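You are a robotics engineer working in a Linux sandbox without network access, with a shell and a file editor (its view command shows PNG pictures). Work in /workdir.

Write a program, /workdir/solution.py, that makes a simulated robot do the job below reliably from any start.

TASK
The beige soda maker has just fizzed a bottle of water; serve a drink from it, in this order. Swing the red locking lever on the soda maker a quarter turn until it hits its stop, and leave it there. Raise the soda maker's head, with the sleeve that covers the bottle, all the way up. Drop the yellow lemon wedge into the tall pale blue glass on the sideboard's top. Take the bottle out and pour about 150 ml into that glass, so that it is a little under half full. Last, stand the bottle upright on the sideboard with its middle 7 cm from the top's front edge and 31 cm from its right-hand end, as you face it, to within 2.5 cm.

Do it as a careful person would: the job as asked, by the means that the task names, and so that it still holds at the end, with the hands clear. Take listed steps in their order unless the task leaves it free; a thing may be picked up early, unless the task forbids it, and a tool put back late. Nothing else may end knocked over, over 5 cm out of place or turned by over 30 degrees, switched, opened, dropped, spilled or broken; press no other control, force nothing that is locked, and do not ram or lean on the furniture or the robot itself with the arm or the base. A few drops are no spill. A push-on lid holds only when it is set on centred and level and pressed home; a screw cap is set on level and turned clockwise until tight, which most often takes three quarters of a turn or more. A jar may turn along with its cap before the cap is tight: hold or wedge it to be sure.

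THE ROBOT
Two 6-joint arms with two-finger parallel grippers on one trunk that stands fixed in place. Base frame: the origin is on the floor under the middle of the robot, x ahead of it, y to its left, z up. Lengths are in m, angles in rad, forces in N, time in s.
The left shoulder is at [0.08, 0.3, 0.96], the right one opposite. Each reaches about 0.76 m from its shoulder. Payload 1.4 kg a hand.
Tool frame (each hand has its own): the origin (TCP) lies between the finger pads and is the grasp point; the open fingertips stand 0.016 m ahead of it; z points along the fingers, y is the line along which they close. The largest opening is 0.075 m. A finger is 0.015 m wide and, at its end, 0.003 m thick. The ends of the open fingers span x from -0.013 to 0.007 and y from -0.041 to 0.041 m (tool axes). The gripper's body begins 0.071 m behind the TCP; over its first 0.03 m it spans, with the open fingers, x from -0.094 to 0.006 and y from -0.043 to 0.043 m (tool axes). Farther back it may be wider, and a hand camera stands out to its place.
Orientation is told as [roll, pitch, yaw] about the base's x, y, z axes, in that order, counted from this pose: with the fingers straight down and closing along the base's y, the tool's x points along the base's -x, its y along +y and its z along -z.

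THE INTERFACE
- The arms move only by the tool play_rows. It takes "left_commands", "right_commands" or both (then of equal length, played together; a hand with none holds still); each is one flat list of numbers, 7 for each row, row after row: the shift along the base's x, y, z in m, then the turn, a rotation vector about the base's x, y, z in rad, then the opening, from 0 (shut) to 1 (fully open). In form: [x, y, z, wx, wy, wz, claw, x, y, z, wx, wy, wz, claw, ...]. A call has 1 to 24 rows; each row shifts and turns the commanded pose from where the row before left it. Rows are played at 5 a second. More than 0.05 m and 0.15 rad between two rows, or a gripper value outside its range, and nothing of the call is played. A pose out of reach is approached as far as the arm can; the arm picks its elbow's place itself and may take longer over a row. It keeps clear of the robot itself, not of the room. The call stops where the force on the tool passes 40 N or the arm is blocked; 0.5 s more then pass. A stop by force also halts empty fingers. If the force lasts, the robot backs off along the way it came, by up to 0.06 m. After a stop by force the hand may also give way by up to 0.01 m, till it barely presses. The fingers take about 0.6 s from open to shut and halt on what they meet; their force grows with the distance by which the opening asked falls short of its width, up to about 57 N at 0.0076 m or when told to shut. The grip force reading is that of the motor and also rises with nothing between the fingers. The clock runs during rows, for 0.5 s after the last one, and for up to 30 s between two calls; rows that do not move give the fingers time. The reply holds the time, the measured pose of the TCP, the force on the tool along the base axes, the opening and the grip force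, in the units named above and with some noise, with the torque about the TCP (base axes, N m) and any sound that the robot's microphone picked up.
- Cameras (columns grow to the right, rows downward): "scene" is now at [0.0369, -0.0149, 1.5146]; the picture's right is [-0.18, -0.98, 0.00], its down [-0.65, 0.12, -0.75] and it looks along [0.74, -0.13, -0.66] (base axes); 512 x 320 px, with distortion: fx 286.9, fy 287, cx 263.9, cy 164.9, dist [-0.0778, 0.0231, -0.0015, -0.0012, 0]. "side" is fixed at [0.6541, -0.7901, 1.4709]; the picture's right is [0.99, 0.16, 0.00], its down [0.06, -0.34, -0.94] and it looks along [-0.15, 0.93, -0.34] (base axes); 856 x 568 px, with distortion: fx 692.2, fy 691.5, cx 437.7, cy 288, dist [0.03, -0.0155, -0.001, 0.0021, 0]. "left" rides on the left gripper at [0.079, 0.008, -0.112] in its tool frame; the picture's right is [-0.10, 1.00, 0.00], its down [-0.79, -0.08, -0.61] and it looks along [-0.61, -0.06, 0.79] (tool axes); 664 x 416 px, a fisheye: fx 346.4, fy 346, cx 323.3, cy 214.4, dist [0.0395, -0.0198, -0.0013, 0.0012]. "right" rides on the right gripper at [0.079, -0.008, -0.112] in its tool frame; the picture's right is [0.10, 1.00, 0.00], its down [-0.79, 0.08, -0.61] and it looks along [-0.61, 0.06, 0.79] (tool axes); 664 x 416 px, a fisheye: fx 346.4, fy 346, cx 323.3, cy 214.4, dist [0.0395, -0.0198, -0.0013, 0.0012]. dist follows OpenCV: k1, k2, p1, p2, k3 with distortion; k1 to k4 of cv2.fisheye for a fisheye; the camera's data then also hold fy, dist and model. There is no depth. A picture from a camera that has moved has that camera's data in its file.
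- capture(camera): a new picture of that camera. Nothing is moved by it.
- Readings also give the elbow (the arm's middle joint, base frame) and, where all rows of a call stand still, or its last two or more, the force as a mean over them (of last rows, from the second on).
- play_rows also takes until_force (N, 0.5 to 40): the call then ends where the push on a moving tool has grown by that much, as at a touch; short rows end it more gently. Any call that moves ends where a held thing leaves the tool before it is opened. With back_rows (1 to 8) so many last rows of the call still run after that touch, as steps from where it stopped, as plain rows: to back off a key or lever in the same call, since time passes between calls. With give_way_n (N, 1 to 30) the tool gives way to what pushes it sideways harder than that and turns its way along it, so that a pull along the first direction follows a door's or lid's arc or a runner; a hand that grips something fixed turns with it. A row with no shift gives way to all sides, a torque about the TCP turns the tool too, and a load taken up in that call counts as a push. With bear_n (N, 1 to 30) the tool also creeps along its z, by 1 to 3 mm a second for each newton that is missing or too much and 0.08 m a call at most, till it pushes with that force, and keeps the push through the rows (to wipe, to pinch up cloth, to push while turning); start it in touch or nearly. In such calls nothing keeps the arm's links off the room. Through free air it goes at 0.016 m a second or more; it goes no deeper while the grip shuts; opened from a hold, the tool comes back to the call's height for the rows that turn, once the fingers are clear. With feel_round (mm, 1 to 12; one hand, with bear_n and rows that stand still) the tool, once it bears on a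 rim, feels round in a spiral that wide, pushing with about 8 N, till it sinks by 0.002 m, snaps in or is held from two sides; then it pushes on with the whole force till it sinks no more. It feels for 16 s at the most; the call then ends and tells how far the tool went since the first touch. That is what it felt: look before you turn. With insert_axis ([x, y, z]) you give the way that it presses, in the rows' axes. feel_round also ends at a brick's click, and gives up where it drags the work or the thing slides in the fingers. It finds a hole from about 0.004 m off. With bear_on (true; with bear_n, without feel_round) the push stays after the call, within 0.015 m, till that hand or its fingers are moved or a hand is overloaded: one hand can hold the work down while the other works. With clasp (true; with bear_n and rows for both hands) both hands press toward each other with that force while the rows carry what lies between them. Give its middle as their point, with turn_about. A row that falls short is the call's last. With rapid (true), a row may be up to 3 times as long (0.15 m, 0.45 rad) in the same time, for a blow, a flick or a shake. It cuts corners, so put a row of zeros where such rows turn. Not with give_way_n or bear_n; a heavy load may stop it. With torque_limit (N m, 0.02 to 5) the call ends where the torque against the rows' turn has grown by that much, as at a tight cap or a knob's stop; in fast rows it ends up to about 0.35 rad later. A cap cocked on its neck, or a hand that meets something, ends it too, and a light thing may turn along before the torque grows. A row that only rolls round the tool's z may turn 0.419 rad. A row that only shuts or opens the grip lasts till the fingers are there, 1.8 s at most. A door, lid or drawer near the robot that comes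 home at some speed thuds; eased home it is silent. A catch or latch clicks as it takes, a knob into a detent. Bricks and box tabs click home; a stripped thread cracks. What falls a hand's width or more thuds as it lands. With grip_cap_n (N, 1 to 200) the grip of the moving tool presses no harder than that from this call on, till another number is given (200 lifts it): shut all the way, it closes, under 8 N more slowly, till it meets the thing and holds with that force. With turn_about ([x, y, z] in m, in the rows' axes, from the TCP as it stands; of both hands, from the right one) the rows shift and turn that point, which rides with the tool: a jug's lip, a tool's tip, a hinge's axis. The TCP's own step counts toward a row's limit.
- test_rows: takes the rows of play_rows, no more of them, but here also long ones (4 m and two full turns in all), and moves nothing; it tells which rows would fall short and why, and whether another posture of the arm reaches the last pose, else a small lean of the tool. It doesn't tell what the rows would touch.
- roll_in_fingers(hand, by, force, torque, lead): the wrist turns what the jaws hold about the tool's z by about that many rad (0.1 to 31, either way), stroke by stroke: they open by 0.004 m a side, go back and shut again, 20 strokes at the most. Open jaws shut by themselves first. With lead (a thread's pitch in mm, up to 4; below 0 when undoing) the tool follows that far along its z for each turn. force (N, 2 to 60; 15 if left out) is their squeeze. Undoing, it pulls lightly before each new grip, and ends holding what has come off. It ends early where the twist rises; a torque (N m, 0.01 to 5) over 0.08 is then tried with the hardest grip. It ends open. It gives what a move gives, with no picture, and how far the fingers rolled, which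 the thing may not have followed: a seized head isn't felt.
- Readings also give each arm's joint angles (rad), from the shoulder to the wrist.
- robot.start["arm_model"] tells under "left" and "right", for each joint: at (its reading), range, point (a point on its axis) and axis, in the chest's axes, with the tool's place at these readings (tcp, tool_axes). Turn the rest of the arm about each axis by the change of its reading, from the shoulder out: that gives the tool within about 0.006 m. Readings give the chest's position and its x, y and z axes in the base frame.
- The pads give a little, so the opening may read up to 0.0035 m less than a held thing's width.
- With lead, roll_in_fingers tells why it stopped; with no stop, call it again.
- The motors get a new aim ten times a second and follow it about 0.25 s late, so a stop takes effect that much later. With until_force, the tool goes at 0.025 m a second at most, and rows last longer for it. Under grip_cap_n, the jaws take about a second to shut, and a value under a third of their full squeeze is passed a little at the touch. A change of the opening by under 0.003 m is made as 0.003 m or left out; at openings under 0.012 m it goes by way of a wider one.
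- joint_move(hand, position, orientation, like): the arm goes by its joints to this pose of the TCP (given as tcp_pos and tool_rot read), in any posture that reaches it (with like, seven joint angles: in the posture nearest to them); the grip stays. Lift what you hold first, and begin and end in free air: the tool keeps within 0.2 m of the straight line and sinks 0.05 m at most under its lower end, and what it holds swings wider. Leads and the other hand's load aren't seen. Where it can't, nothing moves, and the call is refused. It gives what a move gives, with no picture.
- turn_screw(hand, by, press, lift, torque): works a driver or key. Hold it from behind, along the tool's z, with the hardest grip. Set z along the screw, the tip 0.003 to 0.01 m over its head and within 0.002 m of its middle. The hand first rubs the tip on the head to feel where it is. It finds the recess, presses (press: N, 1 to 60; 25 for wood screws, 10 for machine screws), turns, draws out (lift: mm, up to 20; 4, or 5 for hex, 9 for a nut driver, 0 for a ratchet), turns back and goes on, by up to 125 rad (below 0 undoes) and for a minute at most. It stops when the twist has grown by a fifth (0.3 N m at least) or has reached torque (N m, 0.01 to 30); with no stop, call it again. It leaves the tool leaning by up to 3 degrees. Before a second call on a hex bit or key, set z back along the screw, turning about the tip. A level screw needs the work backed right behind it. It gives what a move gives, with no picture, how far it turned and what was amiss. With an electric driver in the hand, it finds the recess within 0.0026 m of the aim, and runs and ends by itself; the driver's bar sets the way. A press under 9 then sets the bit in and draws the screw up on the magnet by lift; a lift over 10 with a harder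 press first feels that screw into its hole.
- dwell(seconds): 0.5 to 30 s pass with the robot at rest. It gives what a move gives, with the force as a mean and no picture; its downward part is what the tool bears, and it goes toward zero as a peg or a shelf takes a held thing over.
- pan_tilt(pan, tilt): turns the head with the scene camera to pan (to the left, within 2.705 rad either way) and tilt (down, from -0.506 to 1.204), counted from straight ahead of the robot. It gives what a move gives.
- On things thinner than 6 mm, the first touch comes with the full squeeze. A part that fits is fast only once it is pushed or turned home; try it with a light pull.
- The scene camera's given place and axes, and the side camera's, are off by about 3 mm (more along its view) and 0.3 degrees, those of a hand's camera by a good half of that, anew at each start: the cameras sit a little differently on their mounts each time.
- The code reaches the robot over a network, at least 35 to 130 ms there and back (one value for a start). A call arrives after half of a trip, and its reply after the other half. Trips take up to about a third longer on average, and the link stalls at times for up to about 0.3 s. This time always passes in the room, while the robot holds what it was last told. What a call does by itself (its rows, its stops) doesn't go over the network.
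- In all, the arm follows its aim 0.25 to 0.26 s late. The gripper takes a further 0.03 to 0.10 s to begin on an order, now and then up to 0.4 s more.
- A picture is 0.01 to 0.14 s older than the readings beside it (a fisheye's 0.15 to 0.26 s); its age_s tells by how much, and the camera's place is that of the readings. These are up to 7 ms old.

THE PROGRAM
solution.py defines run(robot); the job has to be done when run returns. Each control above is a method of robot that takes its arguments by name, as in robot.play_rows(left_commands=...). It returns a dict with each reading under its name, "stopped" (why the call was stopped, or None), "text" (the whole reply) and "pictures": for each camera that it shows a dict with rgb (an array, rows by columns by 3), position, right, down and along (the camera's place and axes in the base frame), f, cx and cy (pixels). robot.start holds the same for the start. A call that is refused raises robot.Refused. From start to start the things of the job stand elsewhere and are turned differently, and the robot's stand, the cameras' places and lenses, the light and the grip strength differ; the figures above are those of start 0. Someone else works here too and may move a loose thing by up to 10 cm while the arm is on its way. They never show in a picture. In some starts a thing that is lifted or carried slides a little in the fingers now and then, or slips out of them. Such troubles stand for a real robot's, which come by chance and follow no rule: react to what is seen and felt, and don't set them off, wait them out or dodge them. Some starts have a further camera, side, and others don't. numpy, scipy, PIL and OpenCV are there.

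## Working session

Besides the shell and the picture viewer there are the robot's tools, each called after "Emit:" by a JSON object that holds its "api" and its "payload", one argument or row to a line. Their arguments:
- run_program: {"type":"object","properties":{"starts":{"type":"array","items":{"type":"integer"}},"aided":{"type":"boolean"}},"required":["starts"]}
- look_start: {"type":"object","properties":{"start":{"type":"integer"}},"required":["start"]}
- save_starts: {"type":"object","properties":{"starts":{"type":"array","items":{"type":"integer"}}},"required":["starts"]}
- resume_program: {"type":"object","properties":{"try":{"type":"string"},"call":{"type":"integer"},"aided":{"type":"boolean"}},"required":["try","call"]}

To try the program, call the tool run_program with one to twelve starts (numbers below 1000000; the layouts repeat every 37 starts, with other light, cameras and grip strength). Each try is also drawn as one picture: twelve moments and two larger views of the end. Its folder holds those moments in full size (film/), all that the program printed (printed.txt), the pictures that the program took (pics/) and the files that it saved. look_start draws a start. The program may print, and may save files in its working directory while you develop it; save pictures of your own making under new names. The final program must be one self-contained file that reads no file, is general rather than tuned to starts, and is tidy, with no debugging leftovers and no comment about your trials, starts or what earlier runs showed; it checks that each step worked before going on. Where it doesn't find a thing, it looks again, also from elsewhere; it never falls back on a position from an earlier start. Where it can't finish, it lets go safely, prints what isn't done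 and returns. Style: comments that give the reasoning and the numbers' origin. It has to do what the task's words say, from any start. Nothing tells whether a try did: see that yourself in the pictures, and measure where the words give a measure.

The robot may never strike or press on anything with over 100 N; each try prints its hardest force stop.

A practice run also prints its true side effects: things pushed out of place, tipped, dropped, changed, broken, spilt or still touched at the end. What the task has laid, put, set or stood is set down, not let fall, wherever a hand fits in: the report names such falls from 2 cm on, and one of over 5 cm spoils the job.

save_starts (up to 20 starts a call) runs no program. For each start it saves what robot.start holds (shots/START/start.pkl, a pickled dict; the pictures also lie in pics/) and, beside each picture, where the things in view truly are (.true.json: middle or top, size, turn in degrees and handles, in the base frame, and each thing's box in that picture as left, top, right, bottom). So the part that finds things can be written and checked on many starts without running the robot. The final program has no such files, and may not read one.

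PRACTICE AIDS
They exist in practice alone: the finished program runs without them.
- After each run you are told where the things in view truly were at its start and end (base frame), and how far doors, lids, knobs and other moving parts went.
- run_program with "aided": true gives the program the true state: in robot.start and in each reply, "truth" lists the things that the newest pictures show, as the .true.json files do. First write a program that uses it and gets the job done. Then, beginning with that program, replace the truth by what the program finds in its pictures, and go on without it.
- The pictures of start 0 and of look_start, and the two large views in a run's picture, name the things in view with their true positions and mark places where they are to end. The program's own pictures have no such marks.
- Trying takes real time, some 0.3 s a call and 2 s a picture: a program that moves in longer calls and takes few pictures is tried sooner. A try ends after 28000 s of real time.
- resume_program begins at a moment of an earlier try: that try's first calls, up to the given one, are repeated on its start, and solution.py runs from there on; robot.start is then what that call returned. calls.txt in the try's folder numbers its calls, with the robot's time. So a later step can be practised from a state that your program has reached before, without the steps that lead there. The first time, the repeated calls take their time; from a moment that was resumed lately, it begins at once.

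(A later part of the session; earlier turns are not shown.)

```bash
cd /workdir && cat src/80_bottle.py src/90_run.py; echo ------; cat dev/harness.py; echo -----; cat dev/fake.py dev/fake_patch.py dev/all.sh dev/lg.sh
```

```text
# ---------------------------------------------------------------- the bottle
# Its body is wider than the jaws open, so it is held by the neck, with the fingers pointing a little up.

GRIP_PITCH = deg(8)
MOUTH = np.array([-0.009, 0.0, 0.009])    # the middle of its mouth in the tool frame
DOWNWARD = -aim(0, GRIP_PITCH)[2]          # from its mouth to its foot, likewise
HELD_BOTTLE = np.array([[*(MOUTH + (BOTTLE_H - height) * DOWNWARD), radius] for height, radius in (
    (0.03, 0.042), (0.06, 0.042), (0.09, 0.042), (0.12, 0.042), (0.15, 0.041), (0.185, 0.028), (0.215, 0.018))])
WANTED = 150.0                             # ml
GOAL = [0.07, 0.31, TOP]                   # from the top's front edge and from its right-hand end
# While it tilts (degrees), how far its mouth is short of the glass's middle and above the rim.
POUR_PATH = np.array([[0, 0.12, 0.16], [30, 0.06, 0.15], [55, 0.03, 0.11], [72, 0.018, 0.07], [79, 0.014, 0.05],
                      [83, 0.013, 0.045]])
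SAG = deg(1.5)                             # by how much the pads let it tilt less than the hand does


def weight(work):
    return 0.0098 * (work.fill + 60) * UP  # the empty bottle weighs about 60 g


def holding(foot, yaw):
    R = aim(yaw, GRIP_PITCH)
    return foot + BOTTLE_H * UP - R @ MOUTH, R


def pouring(glass, yaw, hand, tilt):
    """The hand rolls to its left (hand 1) or right. It is turned that way, too, so that its camera sees the glass."""
    out = heading(yaw + hand * np.pi / 2)
    short, high = (np.interp(np.degrees(tilt), POUR_PATH[:, 0], POUR_PATH[:, k]) for k in (1, 2))
    R = turn(tilt * np.cross(UP, out)) @ aim(yaw + hand * deg(25), GRIP_PITCH)
    return glass - short * out + (RIM + high) * UP - R @ MOUTH, R


def room_with_bottle(arm, poses, blocks):
    return clearance(arm.side, poses, np.vstack([hand_balls(arm.side, 0.035), HELD_BOTTLE]), blocks).min()


def plan_pour(work, arm):
    plans = [Plan(arm, 0.035, [pouring(work.glass, yaw, hand, tilt) for tilt in deg([0, 15, 30, 45, 60, 75, 92])],
                  0.3 * abs(off), yaw=yaw, hand=hand)
             for off in deg(np.arange(-50, 51, 10)) for yaw in [bearing(arm.side, work.glass) + off] for hand in (1, -1)]
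    blocks, glass = work.blocks("bottle", "glass"), [post(work.glass, GLASS_R, TOP, RIM)]
    return work.choose(plans, lambda plan: min(room_with_bottle(arm, plan.poses, blocks) - 0.01,
                                               room_with_bottle(arm, plan.poses[:4], glass)),
                       wanted=0.012, least_spare=0.015)


def plan_stand(work, arm, foot):
    plans = [Plan(arm, FULL_GAP, [holding(foot + up * UP, yaw) for up in (0, 0.05)], 0.3 * abs(off), yaw=yaw)
             for off in deg(np.arange(-50, 51, 10)) for yaw in [bearing(arm.side, foot) + off]]
    blocks = work.blocks("bottle", "top")
    return work.choose(plans, lambda plan: min(
        room_with_bottle(arm, plan.poses, blocks),
        plan.gaps(blocks, [backed(plan.poses[0], by) for by in (0, 0.05, 0.1)]).min()), wanted=0.01, least_spare=0.012)


def plan_take(work):
    """Under the nozzle it has 0.007 m to rise, so it slides out first. A hand that can also pour comes first."""
    foot, plans = work.bottle, []
    inside = foot[2] > TOP + 0.005
    for arm in work.arms:
        then = plan_pour(work, arm) if work.poured == 0 else plan_stand(work, arm, work.top.place(GOAL))
        for off, out in itertools.product(deg(np.arange(-50, 51, 10)), deg(np.arange(-45, 46, 15)) if inside else [0]):
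            yaw = bearing(arm.side, foot) + off
            back = -heading(work.maker.yaw + out)
            steps = [0.035 * back, 0.12 * back + 0.035 * UP] if inside else [0.01 * UP, 0.05 * UP]
            cost = (then.cost if then else 2.5) + 0.3 * abs(off) + 0.15 * abs(wrap(work.maker.yaw + out - yaw)) * inside
            plans.append(Plan(arm, FULL_GAP, [holding(foot + step, yaw) for step in [0 * UP] + steps], cost, yaw=yaw))
    blocks, above = work.blocks("bottle", "base", "top", "head"), work.maker.head_blocks()

    def room(plan):
        way_in, way_out = [backed(plan.poses[0], by) for by in (0, 0.03, 0.06, 0.1)], along(plan.poses, 0.02)
        return min(plan.gaps(blocks + above, way_in).min(), room_with_bottle(plan.arm, way_out, blocks),
                   gaps_to(above, way_out, hand_balls(plan.arm.side, 0.035)).min())

    return work.choose(plans, room, wanted=0.008, least_spare=0.012)


def take_bottle(work):
    plan = plan_take(work)
    if not plan:
        raise Trouble("no hand gets at the bottle")
    arm, heavy = plan.arm, weight(work)
    work.stand_off(plan)
    work.close_in(plan)
    arm.set_gap(0, grip_cap_n=200)
    if abs(arm.gap() - 2 * NECK_R) > 0.005:
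        arm.set_gap(FULL_GAP)
        raise Trouble("the fingers missed the bottle's neck")
    # The soft arm is told to bear the weight, and somewhat more against its own friction.
    arm.goal, arm.load, arm.push_at, work.bottle = arm.read(), HELD_BOTTLE, MOUTH + 0.15 * DOWNWARD, None
    offset, rows = arm.meant()[0] - plan.poses[0][0], []
    for (p, R), speed, share in zip(plan.poses, (0.03, 0.04, 0.08), (0.89, 1.07, 1.22)):
        rows += arm.rows_through([(p + offset, R)], speed, share * heavy)
    arm.play(rows)


def tilt_to(work, plan, tilt, push=None):
    plan.arm.carry([pouring(work.glass, plan.yaw, plan.hand, tilt)], push)


def watch_glass(work, arm):
    """The ml in the glass, if they can be seen. The same picture keeps the bottle's mouth over the glass."""
    view, solids = arm.look(), moved(GLASS, work.glass)
    fit = seek(view, lambda x: as_seen(solids, view.eye, x), np.zeros((1, 6)), np.repeat([0.003, 0.012], 3), 16, 2)
    if fit.score < GOOD_FIT - 0.06:  # the stream and the water hide some of its edges
        return None
    arm.learn(view, fit.x)
    return water_in(view, work.glass)


def let_run(work, plan, tilt, onset, most):
    """Tilt on until the water in the glass, with what is still to come, makes the amount. Returns the last tilt.

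    By the bottle's shape, a degree lets out some 33 ml, over about 2.5 s. The tilt is known only to a degree
    or so, so it grows slowly, and what is seen in the glass tells when to stop."""
    then, before, waited = 0.0, None, 0
    for _ in range(25):
        tilt_to(work, plan, tilt)
        ml, now = watch_glass(work, plan.arm), plan.arm.readings["time_s"]
        if ml:
            work.poured, rate = ml, np.clip((ml - before) / (now - then), 0, 30) if before else 15
            if ml + 0.7 * rate > WANTED:
                break
            if ml + 2.5 * rate < WANTED + 10:
                tilt += deg(0.6)
        elif tilt < most:
            tilt = min(tilt + deg(1.5 if tilt < onset else 0.7), most)
        else:
            waited += 1
            if waited > 2:
                work.poured = WANTED
                break
        then, before = now, ml
    return tilt


def pour(work, plan):
    arm, full = plan.arm, work.fill + work.poured
    onset, most = tilt_that_leaves(work.fill) + SAG, tilt_that_leaves(full - WANTED) + SAG + deg(1.2)
    steps = [tilt for tilt in deg([30, 55]) if tilt < onset - deg(20)]
    work.tried.append(plan)
    work.travel(arm, plan.poses[0])
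    try:
        for tilt in steps + [onset - deg(14)]:
            tilt_to(work, plan, tilt)
        work.fix_by_glass(arm)
        tilt_to(work, plan, onset - deg(7))
        arm.trim(0.005, 2)
        tilt = onset - deg(2)
        for _ in range(3):
            tilt = let_run(work, plan, tilt, onset, most)
            tilt_to(work, plan, tilt - deg(8))
            arm.robot.dwell(seconds=0.7)
            work.poured = watch_glass(work, arm) or work.poured
            if work.poured > WANTED - 15:
                break
            tilt -= deg(0.3)
    finally:
        work.fill = full - work.poured
        if arm.push.any():
            for tilt in steps[::-1] + [0]:
                tilt_to(work, plan, tilt, 1.25 * weight(work))


def stand_bottle(work, plan):
    arm, (p, R) = plan.arm, plan.poses[0]
    work.travel(arm, plan.poses[1])
    work.fix(arm, FAR_OFF)
    arm.carry([(p + 0.02 * UP, R)])
    arm.trim(0.006, 2)
    work.fix(arm)
    # With the push taken off, the bottle's own weight sets it down.
    down = (p - 0.002 * UP, R)
    arm.play([row for push in (arm.push, 1.5 * UP, -0.5 * UP) for row in arm.rows_through([down], 0.04, push)] + [STILL])
    p, R = arm.pose()
    work.bottle, arm.load = (p + R @ MOUTH) * [1, 1, 0] + TOP * UP, arm.load[:0]
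    arm.set_gap(FULL_GAP)
    arm.follow([(p - 0.1 * level(R[:, 2]) + 0.02 * UP, R)], 0.1, push=0 * UP)


def plan_pass_on(work, arm):
    """A place to stand the bottle for the other hand, apart from where it is to end."""
    other = next(hand for hand in work.arms if hand is not arm)
    spots = [work.top.place([a, b, TOP]) for a in (0.06, 0.09, 0.12) for b in np.arange(0.08, 0.7, 0.03)]
    blocks, plans = work.blocks("top"), []
    for foot in spots:
        if np.linalg.norm(foot - work.top.place(GOAL)) > 0.055 and distance_to(blocks, foot + 0.01 * UP) > 0.06:
            plans += [(plan_stand(work, arm, foot), plan_stand(work, other, foot))]
    plans = [pair for pair in plans if all(pair)]
    return min(plans, key=lambda pair: pair[0].cost + pair[1].cost)[0] if plans else None


def locate_bottle(work):
    work.bottle = work.look_for("the bottle", lambda view: find_again(view, BOTTLE, work.bottle, 0.05))


def holder(work):
    return next((arm for arm in work.arms if arm.push.any()), None)


def pour_drink(work):
    if work.tried:
        work.locate_glass()
    if not holder(work):
        take_bottle(work)
    arm = holder(work)
    plan = plan_pour(work, arm)
    if plan:
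        pour(work, plan)
        return work.poured > WANTED - 30
    plan = plan_pass_on(work, arm)
    if not plan:
        raise Trouble("the bottle can't be brought to the glass")
    stand_bottle(work, plan)
    work.park(arm)
    locate_bottle(work)
    return False


def put_bottle_down(work):
    goal = work.top.place(GOAL)
    if not holder(work):
        take_bottle(work)
    arm = holder(work)
    plan = plan_stand(work, arm, goal) or plan_pass_on(work, arm)
    if not plan:
        raise Trouble("the bottle can't be brought to its place")
    stand_bottle(work, plan)
    work.park(arm)
    locate_bottle(work)
    return np.linalg.norm(work.bottle - goal) < 0.016


# ---------------------------------------------------------------- the job

def run(robot):
    work = Workplace(robot)
    steps = [("swing the lever", swing_lever, 5), ("raise the head", raise_head, 5),
             ("drop the lemon wedge into the glass", serve_lemon, 5), ("pour the drink", pour_drink, 4),
             ("stand the bottle in its place", put_bottle_down, 3)]
    try:
        work.survey()
        while steps:
            work.persist(*steps[0][1:])
            if steps.pop(0)[1] is raise_head:
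                work.park(*work.arms)
                work.locate_maker()
                work.locate_glass()
    except Trouble as trouble:
        print(f"Not done: {'; '.join(step[0] for step in steps)}. Reason: {trouble}.")
------


# ================================================================ development harness
import sys, time, pickle, traceback, copy
sys.path.insert(0, '/workdir/dev')
from rec import Rec
_run = run
REC = None
def _mm(v): return np.round(np.asarray(v) * 1000).astype(int)
def _truth():
    T = REC.T; out = []
    if 'soda maker catch' in T: out.append(f"lever {T['soda maker catch']['now']:.0f} pivot {_mm(T['soda maker catch']['pivot'][:2])}")
    if 'soda maker head' in T: out.append(f"lift {135 - 1000 * T['soda maker head']['now']:.0f}")
    for n in ('lemon wedge', 'tall glass', 'soda bottle'):
        if n in T: out.append(f"{n.split()[-1]} {_mm(T[n]['centre'])}")
    return ' '.join(out)
def _describe(r):
    p, Rm = r.poses[0]; z = Rm[:, 2]; st = stance_of(r.arm.side, [r.poses[0]])[0]
    return (f"{r.arm.side[0]} c{r.cost:.2f} room {r.room*1000:.0f} spare {r.spare*1000:.0f} p {_mm(p)} az {np.degrees(azimuth(z)):.0f} pitch {np.degrees(np.arcsin(z[2])):.0f} wyaw {np.degrees(st[4]):.0f} roll {np.degrees(st[5]):.0f} gap {r.gap:.3f} "
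            + ' '.join(f"{k}={np.round(getattr(r, k), 3)}" for k in ('force', 'margin', 'width', 'hand') if hasattr(r, k)) + (f" end {np.degrees(r.angles[-1]):.0f}" if hasattr(r, 'angles') else ''))
_depth = [0]
def _wrap_plan(name):
    f = globals()[name]
    def g(*a, **k):
        _depth[0] += 1
        try: r = f(*a, **k)
        finally: _depth[0] -= 1
        if not _depth[0]: REC.say(' ', name, _describe(r) if r else 'NONE')
        return r
    globals()[name] = g
for _n in [n for n in list(globals()) if n.startswith('plan_')]: _wrap_plan(_n)
def _wrap(owner, name, show=None, tag=False):
    f = getattr(owner, name, None) if owner else globals().get(name)
    if f is None: return
    def g(*a, **k):
        old = REC.tag
        if tag: REC.tag = name
        try: r = f(*a, **k)
        finally: REC.tag = old
        if show:
            s = show(r, *a)
            if s: REC.say('   ', name, s)
        return r
    setattr(owner, name, g) if owner else globals().__setitem__(name, g)
def _fit(r, *a): return f"score {r.score:.2f} n {len(r.hits)} shift {_mm(r.x[:3])} turn {np.degrees(r.x[3:6]).round(1)}" + (f" value {r.x[6]:.4f} +- {r.error[6]:.4f} part {r.part('flag'):.2f} {r.part('head'):.2f} | {_truth()}" if len(r.x) > 6 and r.error is not None else '')
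_wrap(None, 'camera_error', _fit); _wrap(None, 'fit_moving', _fit)
_learn = Arm.learn
def learn(arm, view, x):
    p = arm.pose()[0]; _learn(arm, view, x)
    REC.say('      learn', arm.side[0], f"cap {REC.n} moved {_mm(arm.pose()[0] - p)} total {_mm(arm.pose()[0] - arm.read()[0])} {np.degrees(turn_of(arm.pose()[1] @ arm.read()[1].T)).round(1)} at {_mm(arm.pose()[0])}")
Arm.learn = learn
_wrap(Arm, 'trim', lambda r, arm, *a: f"miss {_mm(arm.miss()[0])} {np.degrees(arm.miss()[1]).round(1)} lead {_mm(arm.lead[0])}")
_wrap(Arm, 'set_gap', lambda r, arm, gap, *a: f"{gap:.3f} -> {arm.gap():.4f} F {arm.value('grasp_force')} miss {_mm(arm.miss()[0])}")
_wrap(None, 'touch_down', lambda r, arm, pose, *a: f"at {_mm(r[0] - pose[0])} miss {_mm(arm.miss()[0])}")
_wrap(None, 'find_lemon', lambda r, *a: f"{r and (_mm(r.origin), round(np.degrees(r.yaw)))} true {REC.T.get('lemon wedge') and (_mm(REC.T['lemon wedge']['centre']), REC.T['lemon wedge'].get('yaw'))}")
_wrap(None, 'find_glass', lambda r, *a: f"{None if r is None else _mm(r)} true {REC.T.get('tall glass') and _mm(REC.T['tall glass']['centre'])}")
_wrap(None, 'find_again', lambda r, *a: f"{None if r is None else _mm(r)} | {_truth()}")
_wrap(None, 'bottle_holds', lambda r, *a: f"{r}")
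_wrap(None, 'tilt_to', lambda r, work, plan, tilt, *a: f"{np.degrees(tilt):.1f} miss {_mm(plan.arm.miss()[0])} {np.degrees(plan.arm.miss()[1]).round(1)} bottle {REC.T.get('soda bottle', {}).get('tilt', '')}")
_wrap(None, 'watch_glass', lambda r, *a: f"{r and round(r)} cap {REC.n}", True)
_wrap(Workplace, 'locate_maker', lambda r, w: f"{_mm(w.maker.place(PIVOT))} {np.degrees(w.maker.yaw):.1f} | {_truth()}")
for _n in ('fix', 'measure', 'fix_by_glass', 'look_for'): _wrap(Workplace, _n, None, True)
for _n in ('sight_lemon',): _wrap(None, _n, None, True)
exec(open('/workdir/dev/extra.py').read())
_persist = Workplace.persist
def persist(w, attempt, *a):
    def at(w):
        REC.say('BEGIN', attempt.__name__)
        try: r = attempt(w)
        except Trouble as e: REC.say('TROUBLE', attempt.__name__, e, '|', _truth()); SEQ.append(f"{attempt.__name__}!({e})"); raise
        REC.say('END', attempt.__name__, r, '|', _truth()); SEQ.append(f"{attempt.__name__[:5]}{'+' if r else '-'}{REC.last['time_s']:.0f}"); return r
    _persist(w, at, *a)
Workplace.persist = persist
SEQ = []
def run(robot):
    global REC
    REC = Rec(robot)
    REC.say('START', _truth())
    try: _run(REC)
    except Exception: REC.say(traceback.format_exc()); SEQ.append(traceback.format_exc()[-200:])
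    REC.say('FINISH', _truth())
    print(' '.join(SEQ), f"w{time.time() - REC.t0:.0f}")
-----
# development only: kinematic stand-in, finders fed by the truth
import sys,time,pickle,traceback,json,glob
sys.path[:0]=['/workdir','/workdir/dev']
import numpy as np, geo
import importlib.util
spec=importlib.util.spec_from_file_location('S','/tmp/final.py');S=importlib.util.module_from_spec(spec);spec.loader.exec_module(S)
np.set_printoptions(precision=3,suppress=True,linewidth=220)
LAY=pickle.load(open('/workdir/dev/layouts.pkl','rb'))
STEPS=('park','stand_off','close_in','swing_lever','squeeze_head','lift_head','face_maker','pick_lemon','drop_lemon','take_bottle','tilt_to','pour','stand_bottle','pass_lemon_on')
class Robot:
    class Refused(Exception): pass
    def __init__(s,i):
        s.start=pickle.load(open(f'/workdir/shots/{i}/start.pkl','rb'));s.t=0;s.calls=0;s.pics=0;s.L=dict(LAY[i%37]);s.track=[];s.step='';s.log=[]
        s.state={k:v for k,v in s.start.items() if k!='pictures'}
    def reply(s):
        s.calls+=1;s.t+=0.12
        for a in s.work.arms:
            p,R=a.goal;k=a.side
            s.state[k+'_tcp_pos']=list(p);s.state[k+'_tool_rot']=list(S.Rotation.from_matrix(R@S.FINGERS_DOWN).as_euler('xyz'))
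            g=a.opening*S.FULL_GAP
            if a.opening==0: g={'squeeze_head':0.042,'pick_lemon':0.013,'take_bottle':0.034}.get(s.inside(('squeeze_head','pick_lemon','take_bottle')),s.state[k+'_finger_gap'] if len(a.load) else 0)
            if a.opening==0 and s.inside(('pick_lemon',)): g=s.work.tried[-1].width
            s.state[k+'_finger_gap']=g
            s.track.append((s.t,k,p,R,g,len(a.load)))
        s.state.update(time_s=s.t,stopped=None,text='heard: click' if s.inside(('lift_head',)) else '')
        return dict(s.state)
    def inside(s,names):
        f=sys._getframe()
        while f:
            if f.f_code.co_name in names: return f.f_code.co_name
            f=f.f_back
    def play_rows(s,left_commands=None,right_commands=None,**kw):
        c=np.array(left_commands or right_commands).reshape(-1,7)
        assert len(c)<=24 and np.linalg.norm(c[:,:3],axis=1).max()<=0.05 and np.linalg.norm(c[:,3:6],axis=1).max()<=0.15
        k='left' if left_commands else 'right';p,Rm=s.told[k];P=[]
        for row in c: p=p+row[:3];Rm=S.turn(row[3:6])@Rm;P.append((p,Rm))
        s.told[k]=(p,Rm);s.check(k,P)
        s.t+=0.2*len(c)+0.5;return s.reply()
    def check(s,k,P):
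        Q,sp=S.joints_for(k,P)
        if sp.min()<0.004: s.bad.append(f"reach {sp.min()*1000:.0f} {s.inside(STEPS)}");s.log.append(f'      REACH {k} {sp.min():.4f} {s.inside(STEPS)} {Q[sp.argmin()]}')
    def joint_move(s,hand,**kw):
        s.told[hand]=next(a for a in s.work.arms if a.side==hand).told;s.check(hand,[s.told[hand]]);s.t+=1.2;return s.reply()
    def dwell(s,seconds): s.t+=seconds;return s.reply()
    def pan_tilt(s,**kw): s.t+=1;return s.reply()
    def capture(s,camera):
        s.pics+=1;s.t+=0.5
        return {'pictures':{camera:s.start['pictures'].get(camera,s.start['pictures']['scene'])}}
W=S.Workplace
init=W.__init__
def init2(w,robot): init(w,robot);robot.work=w;robot.told={a.side:a.told for a in w.arms};global R;R=robot
W.__init__=init2
exec(open('/workdir/dev/fake_patch.py').read())
def timed(name):
    f=getattr(S,name)
    def g(*a,**k):
        t=time.process_time();top=not R.inside_plan;R.inside_plan=True
        try: r=f(*a,**k)
        finally:
            if top: R.inside_plan=False
        if top:
            dt=time.process_time()-t;R.cpu[name]=R.cpu.get(name,0)+dt;R.t+=dt
            if name!='find_way': R.log.append(f"   {name} "+(f"{r.arm.side[0]} c{r.cost:.2f} room {r.room*1000:.0f} spare {r.spare*1000:.0f} "+describe(r) if r else 'NONE'))
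            elif r is None: R.log.append('   find_way NONE '+str([np.round(S.stance_of(a[0].side,[x])[0],2) for x in a[1:3]]))
        return r
    setattr(S,name,g)
def describe(r):
    p,Rm=r.poses[0];z=Rm[:,2];st=S.stance_of(r.arm.side,[r.poses[0]])[0]
    return f"az {np.degrees(S.azimuth(z)):.0f} pitch {np.degrees(np.arcsin(z[2])):.0f} wyaw {np.degrees(st[4]):.0f} roll {np.degrees(st[5]):.0f} gap {r.gap:.3f} "+' '.join(f"{k}={np.round(getattr(r,k),3)}" for k in('force','margin','width','hand') if hasattr(r,k))+(f" end {np.degrees(r.angles[-1]):.0f}" if hasattr(r,'angles') else '')
for n in dir(S):
    if n.startswith('plan_') or n=='find_way': timed(n)
per=W.persist
def persist(w,attempt,times):
    def at(w):
        try: r=attempt(w)
        except S.Trouble as e: R.log.append(f"{attempt.__name__} TROUBLE {e}");R.bad.append(str(e));raise
        R.log.append(f"{attempt.__name__} {r} t={R.t:.0f}");R.seq.append(f"{attempt.__name__[:5]}:{R.t:.0f}");return r
    per(w,at,times)
W.persist=persist
if __name__=='__main__':
    verbose='-v' in sys.argv
    for i in eval(sys.argv[1]):
        r=Robot(i);r.cpu={};r.inside_plan=False;r.bad=[];r.seq=[]
        try: S.run(r)
        except Exception: traceback.print_exc()
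        print(i,f"t {r.t:.0f} calls {r.calls} pics {r.pics} cpu {sum(r.cpu.values()):.0f}",' '.join(r.seq),set(r.bad) or '',flush=True)
        if verbose: print('\n'.join(r.log));print({k:round(v,1) for k,v in r.cpu.items()})
        pickle.dump((r.track,r.log),open(f'/tmp/track{i}.pkl','wb'))
S.find_maker=lambda v:(S.Maker(*R.L['maker']),np.zeros(6))
S.find_top=lambda v,m:S.Frame(*R.L['top'])
S.bottle_holds=lambda v,f:400.
S.find_glass=lambda v,s:R.L['glass']
S.find_lemon=lambda v,ok:R.L['lemon'] and S.Frame(*R.L['lemon'])
S.find_again=lambda v,so,foot,w:foot
W.locate_maker=lambda w:w.picture()
def fix(w,arm,off=None,solids=None): R.t+=1;return arm.look()
W.fix=fix
def measure(w,arm,name,off=None): R.t+=1.5;arm.look();return 0.01
W.measure=measure
S.touch_down=lambda arm,pose:(arm.follow([pose],0.05,rest=1),pose)[1]
lg=S.let_go_of_lemon
def let_go(arm,gap):
    p,Rm=arm.pose()
    R.L['lemon']=None if p[2]>0.95 else (*(p+Rm@S.PINCH)[:2],S.azimuth(Rm@(arm.load[-1,:3]-arm.load[0,:3])))
    lg(arm,gap)
S.let_go_of_lemon=let_go
S.seek=lambda *a,**k:S.Fit(np.zeros(6),np.ones(100))
def water_in(v,g):
    R.w=getattr(R,'w',0)+18
    return R.w if R.w>60 else None
S.water_in=water_in
cd /workdir; ./build.sh dev/harness.py; cd dev; export OMP_NUM_THREADS=1; (python3 fake.py "range(0,37,2)" -v > /tmp/f0.txt 2>&1 &  python3 fake.py "range(1,37,2)" -v > /tmp/f1.txt 2>&1; wait); grep -hE "^[0-9]+ t|^Not|Error|Trace" /tmp/f0.txt /tmp/f1.txt | sort -n | cut -c1-260 | sed 's/calls.*cpu/cpu/'
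#!/bin/bash
# lg.sh run start [from-pattern] [to-pattern]
f=/workdir/runs/$1_start$2/log.txt
awk -v a="${3:-START}" -v b="${4:-FINISH}" '$0~a{p=1} p{print} p&&$0~b{exit}' $f | sed -E 's/ w[0-9]+\]/]/; s/  +/ /g; s/\[ /[/g' | grep -v "camera_error.*XX" | cut -c1-${W:-210}
```

```bash
cd /workdir && cat dev/rec.py; ls dev; ls runs | tail -20; cat dev/show.py; cat dev/t_meas.py; cat dev/refit.py | head -60; nproc
```

```text
# development only: logs calls and keeps pictures with the truth
import pickle,time,sys,glob,os
import numpy as np
np.set_printoptions(precision=4,suppress=True,linewidth=200)
def key(r): return (round(r.get('time_s',0),1),tuple(r['left_tcp_pos']),tuple(r['right_tcp_pos']))
class Rec:
    def __init__(s,robot):
        s._r=robot;s.t0=time.time();s.start=robot.start;s.Refused=robot.Refused;s.n=0;s.calls=0;s.f=open('log.txt','w');s.last=dict(robot.start);s.tag=''
        s.T={};s.take(robot.start.get('truth',[]));s.raw=open('raw.txt','w');s.snap=None;s.states=open('states.pkl','wb')
    def take(s,L):
        for t in L:
            if t.get('centre',[0,0,0])[2]<1.45: s.T[t['name']]=t
    def say(s,*a): print(f"[{s.calls} {s.last.get('time_s',0):.0f}s w{time.time()-s.t0:.0f}]",*a,file=s.f,flush=True)
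    def restored(s):
        if 'left_tcp_pos' not in s.start: return None
        k=key(s.start);out=None
        for f in sorted(glob.glob('/workdir/runs/*/states.pkl')):
            with open(f,'rb') as h:
                try:
                    while 1:
                        kk,st=pickle.load(h)
                        if -0.1<k[0]-kk[0]<1.5 and np.abs(np.array(kk[1:])-k[1:]).max()<0.0012: out=st
                except Exception: pass
        return out
    def __getattr__(s,name):
        f=getattr(s._r,name)
        def call(**kw):
            r=f(**kw);s.calls+=1;s.last.update(r)
            s.take(r.get('truth',[]))
            if s.snap and 'left_tcp_pos' in r: pickle.dump((key(r),s.snap()),s.states);s.states.flush()
            print(s.calls,name,{k:(len(v)//7 if k.endswith('commands') else v) for k,v in kw.items()},r['text'].replace('\n',' | '),file=s.raw,flush=True)
            extra=[l for l in r['text'].split('\n') if not l.startswith(('left_','right_','chest','head','time_s','left joints','right joints','stops so far','taken'))]
            if extra and name!='test_rows': s.say('   !!',extra)
            if name=='capture':
                c=kw['camera'];s.n+=1
                pickle.dump({'cam':r['pictures'][c],'read':{k:v for k,v in s.last.items() if k not in('pictures','truth')},'T':dict(s.T),'name':c,'tag':s.tag,'call':s.calls},open(f'cap{s.n:02d}_{c}_{s.tag}.pkl','wb'))
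            return r
        return call
__pycache__
all.sh
calib.py
devlib.py
e1.py
e_both.py
exp_common.py
extra.py
fake.py
fake_patch.py
fit.py
fric.py
harness.py
kin.py
lag.py
layouts.pkl
lev.py
lev2.py
lev3.py
lev4.py
lev5.py
lever_search.py
lg.sh
lib.py
mklay.py
model.py
offs.py
raw.py
rec.py
refit.py
shape.json
shape1.json
show.py
t1.py
t2.py
t_dls.py
t_fill.py
t_held.py
t_lever.py
t_meas.py
t_play.py
t_read.py
t_scene.py
t_survey.py
t_wide.py
t_wide2.py
truth.py
032_start23
033_start23
034_start23
035_start0
035_start1
035_start10
035_start14
035_start2
035_start23
036_start0
036_start1
036_start10
036_start11
036_start14
036_start2
036_start20
036_start23
037_start11
038_start11
038_start23
import sys,glob,pickle
sys.path[:0]=['/workdir','/workdir/dev']
from mont import *
from geo import *
def show(files,cols=3,scale=0.8,out='/workdir/v/a.png'):
    ims=[];L=[]
    for f in files:
        c=pickle.load(open(f,'rb'));im=c['cam']['rgb'][:,:,::-1].copy()
        if c['name'] in('left','right'): im=im[::-1,::-1].copy()
        if im.shape[1]!=664: im=cv2.resize(im,(664,int(664*im.shape[0]/im.shape[1])))
        ims.append(im);L.append(f.split('/')[-1][3:-4])
    mont(ims,cols,out,scale,L)
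if __name__=='__main__':
    d=glob.glob(f'/workdir/runs/{sys.argv[1]}*')[0];fs=sorted(glob.glob(d+'/cap*.pkl'))
    if len(sys.argv)>2 and sys.argv[2]!='all': fs=[f for f in fs if int(f.split('/')[-1][3:].split('_')[0]) in eval(sys.argv[2]+',')] 
    show(fs,int(sys.argv[3]) if len(sys.argv)>3 else 3,float(sys.argv[4]) if len(sys.argv)>4 else 0.8)
import sys;sys.path[:0]=['/workdir','/workdir/dev']
from refit import *
import time
for d in sys.argv[1:]:
    d='/workdir/runs/'+d;log=open(d+'/log.txt').read()
    tot={int(m[1]):(np.array(m[2].split(),float)/1000,deg(np.array(m[3].split(),float))) for m in re.finditer(r'learn . cap (\d+) moved \[.*?\] total \[(.*?)\] \[(.*?)\]',log)}
    for f in sorted(glob.glob(d+'/cap*_measure.pkl')):
        c=pickle.load(open(f,'rb'));n=int(re.search(r'cap(\d+)',f)[1])
        k=max(k for k in tot if k<n)
        a=arm_of(c);m=maker_true(c['T']);p,R=a.read();true=m.lever
        a.error=np.subtract(*stance_of(a.side,[(p+tot[k][0]-[0.004,0,0],turn(tot[k][1])@R),(p,R)]))
        v=a.look();t=time.time();fit=fit_moving(v,m.changed(lever=QUARTER),'lever',*NEARLY_RIGHT)
        red=is_red(v)&(v.hidden==0)
        so=as_seen(m.changed(lever=fit.x[6]).solids(),v.eye,fit.x);cov=v.cover(so['flag'])>0
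        print(d[-7:],n,a.side[0],'roll %4.0f'%np.degrees(stance_of(a.side,[(p,R)])[0][5]),'lift %3.0f'%(m.lift*1000),'true %.0f read %.1f +- %.1f score %.2f flag %.2f n %d red %d in %.2f t %.1f'%(np.degrees(true),np.degrees(fit.x[6]),np.degrees(fit.error[6]),fit.score,fit.part('flag'),(fit.names=='flag').sum(),red.sum(),(red&cov).sum()/(red.sum()+1),time.time()-t),flush=True)
import sys,re,os
from offs import *
def maker_true(T):
    c=T['soda maker catch'];h=T['soda maker head'];d=np.array(c['pivot'][:2])-h['handles'][0][:2]
    yaw=np.arctan2(d[1],d[0])-np.arctan2(-0.058,0.114)
    o=np.array(c['pivot'])-about(2,yaw)@PIVOT
    return Maker(o[0],o[1],yaw,deg(c['now']),0.135-h['now'])
if __name__=='__main__':
  for d in sys.argv[1:]:
    d='/workdir/runs/'+d;out=[]
    tot={int(m[1]):(np.array(m[2].split(),float)/1000,deg(np.array(m[3].split(),float))) for m in re.finditer(r'learn . cap (\d+) moved \[.*?\] total \[(.*?)\] \[(.*?)\]',open(d+'/log.txt').read())}
    for f in sorted(glob.glob(d+'/cap*_left_*.pkl')+glob.glob(d+'/cap*_right_*.pkl')):
        c=pickle.load(open(f,'rb'));n=int(re.search(r'cap(\d+)',f)[1])
        if n not in tot or c['tag'] not in('fix','measure'): continue
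        a=arm_of(c);m=maker_true(c['T']);p,R=a.read()
        a.error=np.subtract(*stance_of(a.side,[(p+tot[n][0]-[0.005,0,0],turn(tot[n][1])@R),(p,R)]))
        v=a.look();b=c['T']['soda bottle']['centre'];inside=np.linalg.norm(b[:2]-m.origin[:2])<0.01
        fit=camera_error(v,m.solids(inside),0.006,0.02)
        if fit.score<0.58 or len(fit.hits)<300: continue
        a.learn(v,fit.x)
        out.append(dict(n=n,call=c['call'],side=a.side,read=a.read(),true=a.pose(),q=np.delete(a.value('joint angles'),2),err=a.error,sd=fit.error,held=not inside,score=fit.score))
    pickle.dump(out,open(d+'/refit.pk','wb'))
2
```

```bash
cd /workdir && bash dev/lg.sh 036 1 | head -150
```

```text
[0 0s] START lever 0 pivot [633 -50] lift 0 wedge [645 270 867] glass [452 57 925] bottle [638 26 989]
[3 0s] bottle_holds 391.82571894102705
[4 0s] find_glass [455 57 0] true [452 57 925]
[4 0s] BEGIN swing_lever
[4 0s] plan_lever r c0.15 room 10 spare 69 p [598 -61 1186] az 23 pitch -0 wyaw -1 roll -0 gap 0.000 force=2.381 end 90
[8 13s] camera_error score 0.68 n 441 shift [9 -6 -10] turn [-3.5 3.3 -0.3]
[8 13s] learn r cap 5 moved [14 -2 -19] total [14 -2 -19] [-3.5 3.3 -0.3] at [559 -85 1161]
[10 16s] trim miss [-1 0 -3] [-0.3 0.3 0.1] lead [-1 1 4]
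[11 16s] camera_error score 0.74 n 410 shift [1 0 -3] turn [0. -0.2 -0. ]
[11 16s] learn r cap 6 moved [1 0 -2] total [16 -2 -22] [-3.5 3.1 -0.4] at [572 -73 1187]
[14 20s] trim miss [-1 -1 1] [0.1 -0.3 -0. ] lead [0 0 1]
[17 25s] camera_error score 0.72 n 406 shift [0 4 0] turn [0.4 -0.4 0.6]
[17 25s] fit_moving score 0.73 n 408 shift [0 4 0] turn [0.4 -0.4 0.5] value 1.6007 +- 0.0357 part 0.72 0.71 | lever 90 pivot [633 -50] lift 0 wedge [645 270 867] glass [452 57 925] bottle [638 26 989]
[17 25s] learn r cap 7 moved [-1 4 1] total [15 2 -21] [-2.8 2.8 0.1] at [561 -105 1187]
[17 25s] END swing_lever True | lever 90 pivot [633 -50] lift 0 wedge [645 270 867] glass [452 57 925] bottle [638 26 989]
[17 25s] BEGIN raise_head
[17 25s] plan_squeeze l c0.34 room 7 spare 49 p [629 -20 1140] az 4 pitch -0 wyaw 40 roll -90 gap 0.075 margin=0.006
[20 35s] camera_error score 0.65 n 907 shift [11 1 -17] turn [3.3 1.6 0. ]
[20 35s] learn l cap 8 moved [11 0 -15] total [11 0 -15] [3.3 1.6 0. ] at [540 -29 1122]
[21 38s] trim miss [-1 1 0] [0. -0.1 -0.1] lead [0 0 0]
[22 38s] camera_error score 0.65 n 833 shift [-3 -1 -1] turn [-0.1 0.3 -0.9]
[22 38s] learn l cap 9 moved [-2 -3 -1] total [10 -2 -17] [3.1 2. -0.8] at [598 -26 1138]
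[26 43s] trim miss [-1 -2 2] [-0.3 0.1 -0.2] lead [0 2 1]
[27 46s] set_gap 0.000 -> 0.0418 F 15.9 miss [1 -2 -12]
[30 49s] set_gap 0.075 -> 0.0751 F 0.1 miss [1 -2 -5]
[32 51s] camera_error score 0.64 n 835 shift [1 4 -5] turn [0.1 -0.7 -0. ]
[32 51s] fit_moving score 0.71 n 834 shift [2 4 -2] turn [-0.1 -0.2 0. ] value 0.0168 +- 0.0003 part 0.79 0.60 | lever 85 pivot [633 -51] lift 18 wedge [645 270 867] glass [452 57 925] bottle [638 26 989]
[32 51s] learn l cap 10 moved [2 4 -1] total [12 1 -17] [3.2 1.7 -0.7] at [560 -20 1146]
[32 51s] plan_lift l c0.14 room 6 spare 49 p [595 80 1169] az -46 pitch -0 wyaw -27 roll 90 gap 0.075 
[35 60s] camera_error score 0.67 n 882 shift [7 -4 -4] turn [-0.8 1.9 0.3]
[35 60s] learn l cap 11 moved [7 -4 -3] total [15 1 -18] [0.9 2.7 -0.5] at [560 121 1164]
[36 62s] trim miss [0 -3 1] [0.3 -0.1 0.3] lead [0 2 1]
[37 62s] camera_error score 0.66 n 900 shift [0 2 -1] turn [0. 0.3 0.1]
[37 62s] learn l cap 12 moved [0 2 -1] total [15 3 -19] [1.1 2.9 -0.4] at [574 106 1168]
[41 67s] trim miss [0 1 -3] [0.2 0.4 -0.2] lead [0 0 1]
[42 72s] !! ['heard: click']
[44 73s] camera_error score 0.69 n 681 shift [5 0 1] turn [-0.2 -0.5 -0.7]
[44 73s] fit_moving score 0.69 n 680 shift [5 3 4] turn [-0.2 -0.5 -0.9] value 0.1376 +- 0.0006 part 0.53 0.73 | lever 85 pivot [632 -50] lift 135 wedge [645 270 867] glass [452 57 925] bottle [637 26 989]
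[44 73s] learn l cap 13 moved [3 2 4] total [17 5 -15] [0.7 2.4 -1.3] at [534 147 1272]
[44 73s] END raise_head True | lever 85 pivot [632 -50] lift 135 wedge [645 270 867] glass [452 57 925] bottle [637 26 989]
[46 80s] locate_maker [635 -50 1185] -44.8 | lever 85 pivot [632 -50] lift 135 wedge [645 270 867] glass [452 57 925] bottle [637 26 989]
[47 80s] find_glass [456 57 0] true [452 57 925]
[47 80s] BEGIN serve_lemon
[48 80s] find_lemon (array([649, 269, 0]), 28) true (array([645, 270, 867]), 21.0)
[48 80s] plan_pick l c0.38 room 33 spare 24 p [643 269 878] az 7 pitch -55 wyaw 6 roll -23 gap 0.054 width=0.014
[50 84s] camera_error score 0.60 n 317 shift [5 -8 2] turn [3.4 0.8 -0.8]
[50 84s] learn l cap 17 moved [4 -10 -6] total [10 4 -10] [0.3 2.8 -0.8] at [611 285 1013]
[52 88s] find_lemon (array([647, 269, 0]), 24) true (array([645, 270, 867]), 21.0)
[53 90s] trim miss [1 1 1] [-0. 0.1 -0.5] lead [0 0 1]
[54 90s] find_lemon (array([648, 273, 0]), 24) true (array([645, 270, 867]), 21.0)
[55 92s] touch_down at [0 0 0] miss [1 0 -8]
[57 97s] set_gap 0.000 -> 0.0139 F 6.5 miss [-1 0 -8]
[59 100s] plan_drop l c0.29 room 10 spare 80 p [447 62 1021] az -32 pitch -20 wyaw -0 roll -0 gap 0.040 
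[61 103s] camera_error score 0.69 n 230 shift [-9 8 4] turn [-0.3 -0.3 0.8]
[61 103s] learn l cap 20 moved [-8 10 5] total [1 7 -10] [3.1 2.4 0. ] at [367 115 1066]
[63 105s] camera_error score 0.75 n 282 shift [-4 2 -3] turn [-0.5 0.1 -0.1]
[63 105s] learn l cap 21 moved [-4 2 -2] total [0 8 -15] [2.7 2.3 0.3] at [408 83 1031]
[65 108s] trim miss [0 0 0] [-0.1 -0.2 0.2] lead [1 0 4]
[67 110s] !! ['heard: thud']
[67 110s] set_gap 0.039 -> 0.0386 F 0.1 miss [-2 -1 -2]
[70 115s] find_lemon None true (array([455, 54, 876]), 111.0)
[70 115s] END serve_lemon True | lever 85 pivot [632 -50] lift 135 wedge [455 54 876] glass [452 57 925] bottle [637 26 989]
[70 115s] BEGIN pour_drink
[70 115s] plan_take l c0.31 room 15 spare 70 p [634 30 1094] az -35 pitch 8 wyaw -14 roll -2 gap 0.075 
[72 119s] camera_error score 0.69 n 549 shift [9 -6 1] turn [-0.6 0.3 -1. ]
[72 119s] learn l cap 23 moved [8 -6 1] total [14 0 -15] [1.4 2.8 -0.1] at [544 90 1082]
[74 122s] trim miss [-1 1 -1] [-0. -0.1 -0.3] lead [1 0 2]
[75 122s] camera_error score 0.55 n 566 shift [-1 -2 -3] turn [-0.1 -0.2 -0.1]
[78 126s] trim miss [0 -1 0] [0.1 -0. -0.1] lead [0 1 0]
[79 128s] set_gap 0.000 -> 0.0351 F 54.4 miss [-1 -2 -1]
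[80 131s] plan_pour l c0.09 room 38 spare 45 p [385 -45 1140] az -7 pitch 8 wyaw 57 roll 12 gap 0.035 hand=1
[88 139s] tilt_to 30.0 miss [1 -2 3] [-0.7 -0.8 -0.3] bottle 28
[89 140s] tilt_to 55.0 miss [1 -2 0] [-0.2 -0.9 -0.2] bottle 52
[90 141s] tilt_to 72.6 miss [3 -2 6] [-1.1 -1.8 -0.3] bottle 67
[91 141s] camera_error score 0.73 n 390 shift [-1 1 -6] turn [2. -0.5 0.4]
[91 141s] learn l cap 25 moved [-1 2 -3] total [7 0 -17] [3.9 2.2 0.2] at [431 41 1049]
[92 142s] tilt_to 79.6 miss [3 -4 11] [-1.4 -2.9 -0.6] bottle 75
[93 143s] trim miss [0 1 -1] [0.1 -0.1 -0. ] lead [2 -2 9]
[94 144s] tilt_to 84.6 miss [-1 2 -2] [0.3 0.2 0.3] bottle 80
[95 144s] learn l cap 26 moved [1 0 0] total [9 0 -17] [3.2 2.5 0.2] at [439 39 1039]
[95 144s] watch_glass None cap 26
[96 145s] tilt_to 86.1 miss [-1 1 -1] [0.1 0.2 0.1] bottle 81
[97 145s] learn l cap 27 moved [0 0 0] total [9 0 -18] [3.2 2.6 0.2] at [439 39 1038]
[97 145s] watch_glass None cap 27
[98 146s] tilt_to 87.6 miss [-1 1 -1] [0.4 0.1 -0.1] bottle 83
[99 146s] learn l cap 28 moved [0 0 0] total [9 0 -18] [3.1 2.5 0.2] at [439 39 1039]
[99 146s] watch_glass None cap 28
[100 147s] tilt_to 88.3 miss [-1 1 -1] [0.4 0.4 -0.1] bottle 83
[101 147s] learn l cap 29 moved [0 0 0] total [9 0 -18] [3.3 2.4 0.2] at [439 40 1039]
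[101 147s] watch_glass None cap 29
[102 148s] tilt_to 89.0 miss [0 1 1] [0.1 -0.2 -0.1] bottle 84
[103 148s] learn l cap 30 moved [0 0 0] total [9 1 -18] [3.2 2.4 0.2] at [438 39 1037]
[103 148s] watch_glass None cap 30
[104 149s] tilt_to 89.7 miss [-1 1 1] [0.3 -0.1 -0.1] bottle 85
[105 149s] learn l cap 31 moved [0 0 0] total [9 1 -18] [3.4 2.3 0.2] at [438 40 1037]
[105 149s] watch_glass None cap 31
[106 150s] tilt_to 90.4 miss [-1 1 2] [0.1 -0.2 0.2] bottle 86
[107 150s] learn l cap 32 moved [0 0 1] total [9 1 -18] [3.1 2.4 0.2] at [438 40 1037]
[107 150s] watch_glass None cap 32
[108 151s] tilt_to 91.1 miss [0 1 2] [0. -0.2 0.1] bottle 86
[109 151s] learn l cap 33 moved [0 0 0] total [8 0 -17] [3.1 2.4 0.2] at [438 39 1037]
[109 151s] watch_glass None cap 33
[110 152s] tilt_to 91.8 miss [-1 1 1] [0.4 -0.3 -0. ] bottle 87
[111 152s] learn l cap 34 moved [0 0 2] total [9 0 -15] [3.2 2.9 0.2] at [439 39 1040]
[111 152s] watch_glass None cap 34
[112 153s] tilt_to 92.4 miss [-2 3 -3] [0.6 0.2 -0.1] bottle 88
[113 153s] learn l cap 35 moved [2 1 -2] total [11 0 -17] [3. 3.5 0.2] at [442 39 1040]
[113 153s] watch_glass None cap 35
[114 154s] tilt_to 92.4 miss [-2 3 -5] [1.2 0.3 0.1] bottle 88
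[115 154s] learn l cap 36 moved [2 2 -1] total [13 2 -18] [2.9 3.7 0.4] at [442 40 1042]
[115 154s] watch_glass None cap 36
[116 155s] tilt_to 92.4 miss [-2 3 -6] [1.4 0.4 0.1] bottle 88
[117 155s] learn l cap 37 moved [1 0 -1] total [14 3 -19] [2.9 3.9 0.4] at [441 38 1044]
[117 155s] watch_glass None cap 37
[118 156s] tilt_to 84.4 miss [-2 3 -8] [1.9 0.7 0.3] bottle 80
[120 158s] learn l cap 38 moved [-3 0 0] total [12 2 -19] [3. 2.9 0.6] at [437 37 1045]
[120 158s] watch_glass 76 cap 38
[121 159s] tilt_to 92.1 miss [0 4 -4] [1.6 0.3 0.2] bottle 87
[122 159s] learn l cap 39 moved [-2 -3 1] total [9 0 -18] [3.6 2.4 0.4] at [436 34 1043]
[122 159s] watch_glass 76 cap 39
[123 160s] tilt_to 92.7 miss [-1 2 -3] [1.5 0.2 0.2] bottle 88
[124 160s] learn l cap 40 moved [0 0 0] total [9 0 -18] [2.9 2.5 0.5] at [439 39 1042]
[124 160s] watch_glass 84 cap 40
[125 161s] tilt_to 93.3 miss [-1 2 -5] [1.8 0.2 -0.1] bottle 89
[126 161s] learn l cap 41 moved [0 0 0] total [9 1 -18] [2.9 2.6 0.5] at [439 39 1043]
[126 161s] watch_glass 93 cap 41
[127 162s] tilt_to 93.9 miss [-1 2 -5] [1.7 0.4 -0.3] bottle 89
[128 162s] learn l cap 42 moved [0 0 0] total [10 1 -18] [2.9 2.5 0.5] at [440 39 1044]
[128 162s] watch_glass 101 cap 42
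[129 163s] tilt_to 94.5 miss [-1 3 -6] [1.8 0.4 0.1] bottle 90
[130 163s] learn l cap 43 moved [1 0 -1] total [11 1 -18] [3. 3.5 0.4] at [441 38 1044]
[130 163s] watch_glass 116 cap 43
[131 164s] tilt_to 95.1 miss [-2 4 -13] [2.6 1.1 0.1] bottle 90
[132 164s] learn l cap 44 moved [0 0 1] total [11 1 -18] [3.2 3. 0.5] at [441 37 1053]
[132 164s] watch_glass 125 cap 44
[133 165s] tilt_to 95.7 miss [-2 3 -12] [2.7 1.2 0. ] bottle 91
[134 165s] learn l cap 45 moved [2 0 1] total [13 1 -17] [3. 3.4 0.5] at [442 37 1052]
[134 165s] watch_glass 147 cap 45
[135 166s] tilt_to 87.7 miss [-4 5 -15] [3.2 1.6 0.1] bottle 84
[137 167s] learn l cap 46 moved [2 2 -1] total [15 2 -18] [2.8 3.9 0.7] at [444 38 1052]
[137 167s] watch_glass 162 cap 46
[139 169s] tilt_to 55.0 miss [-2 1 5] [-1. 0.2 0.4] bottle 48
[140 170s] tilt_to 30.0 miss [-2 2 5] [-1.5 0.6 0.4] bottle 26
[142 172s] tilt_to 0.0 miss [-3 4 -3] [-0.5 1.4 0.6] bottle 20
[142 172s] END pour_drink True | lever 85 pivot [632 -50] lift 135 wedge [455 54 876] glass [452 57 925] bottle [423 -48 1040]
[142 172s] BEGIN put_bottle_down
[142 172s] plan_stand l c0.04 room 36 spare 48 p [480 173 1080] az -17 pitch 8 wyaw -0 roll -0 gap 0.075 
[152 181s] camera_error score 0.64 n 336 shift [-4 -4 -2] turn [-0.7 -1.3 -0.9]
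[152 181s] learn l cap 47 moved [-7 -5 1] total [13 0 -18] [1.4 3. -0. ] at [478 165 1123]
[154 183s] trim miss [0 0 -3] [0.2 0.3 -0.3] lead [-2 -1 15]
```

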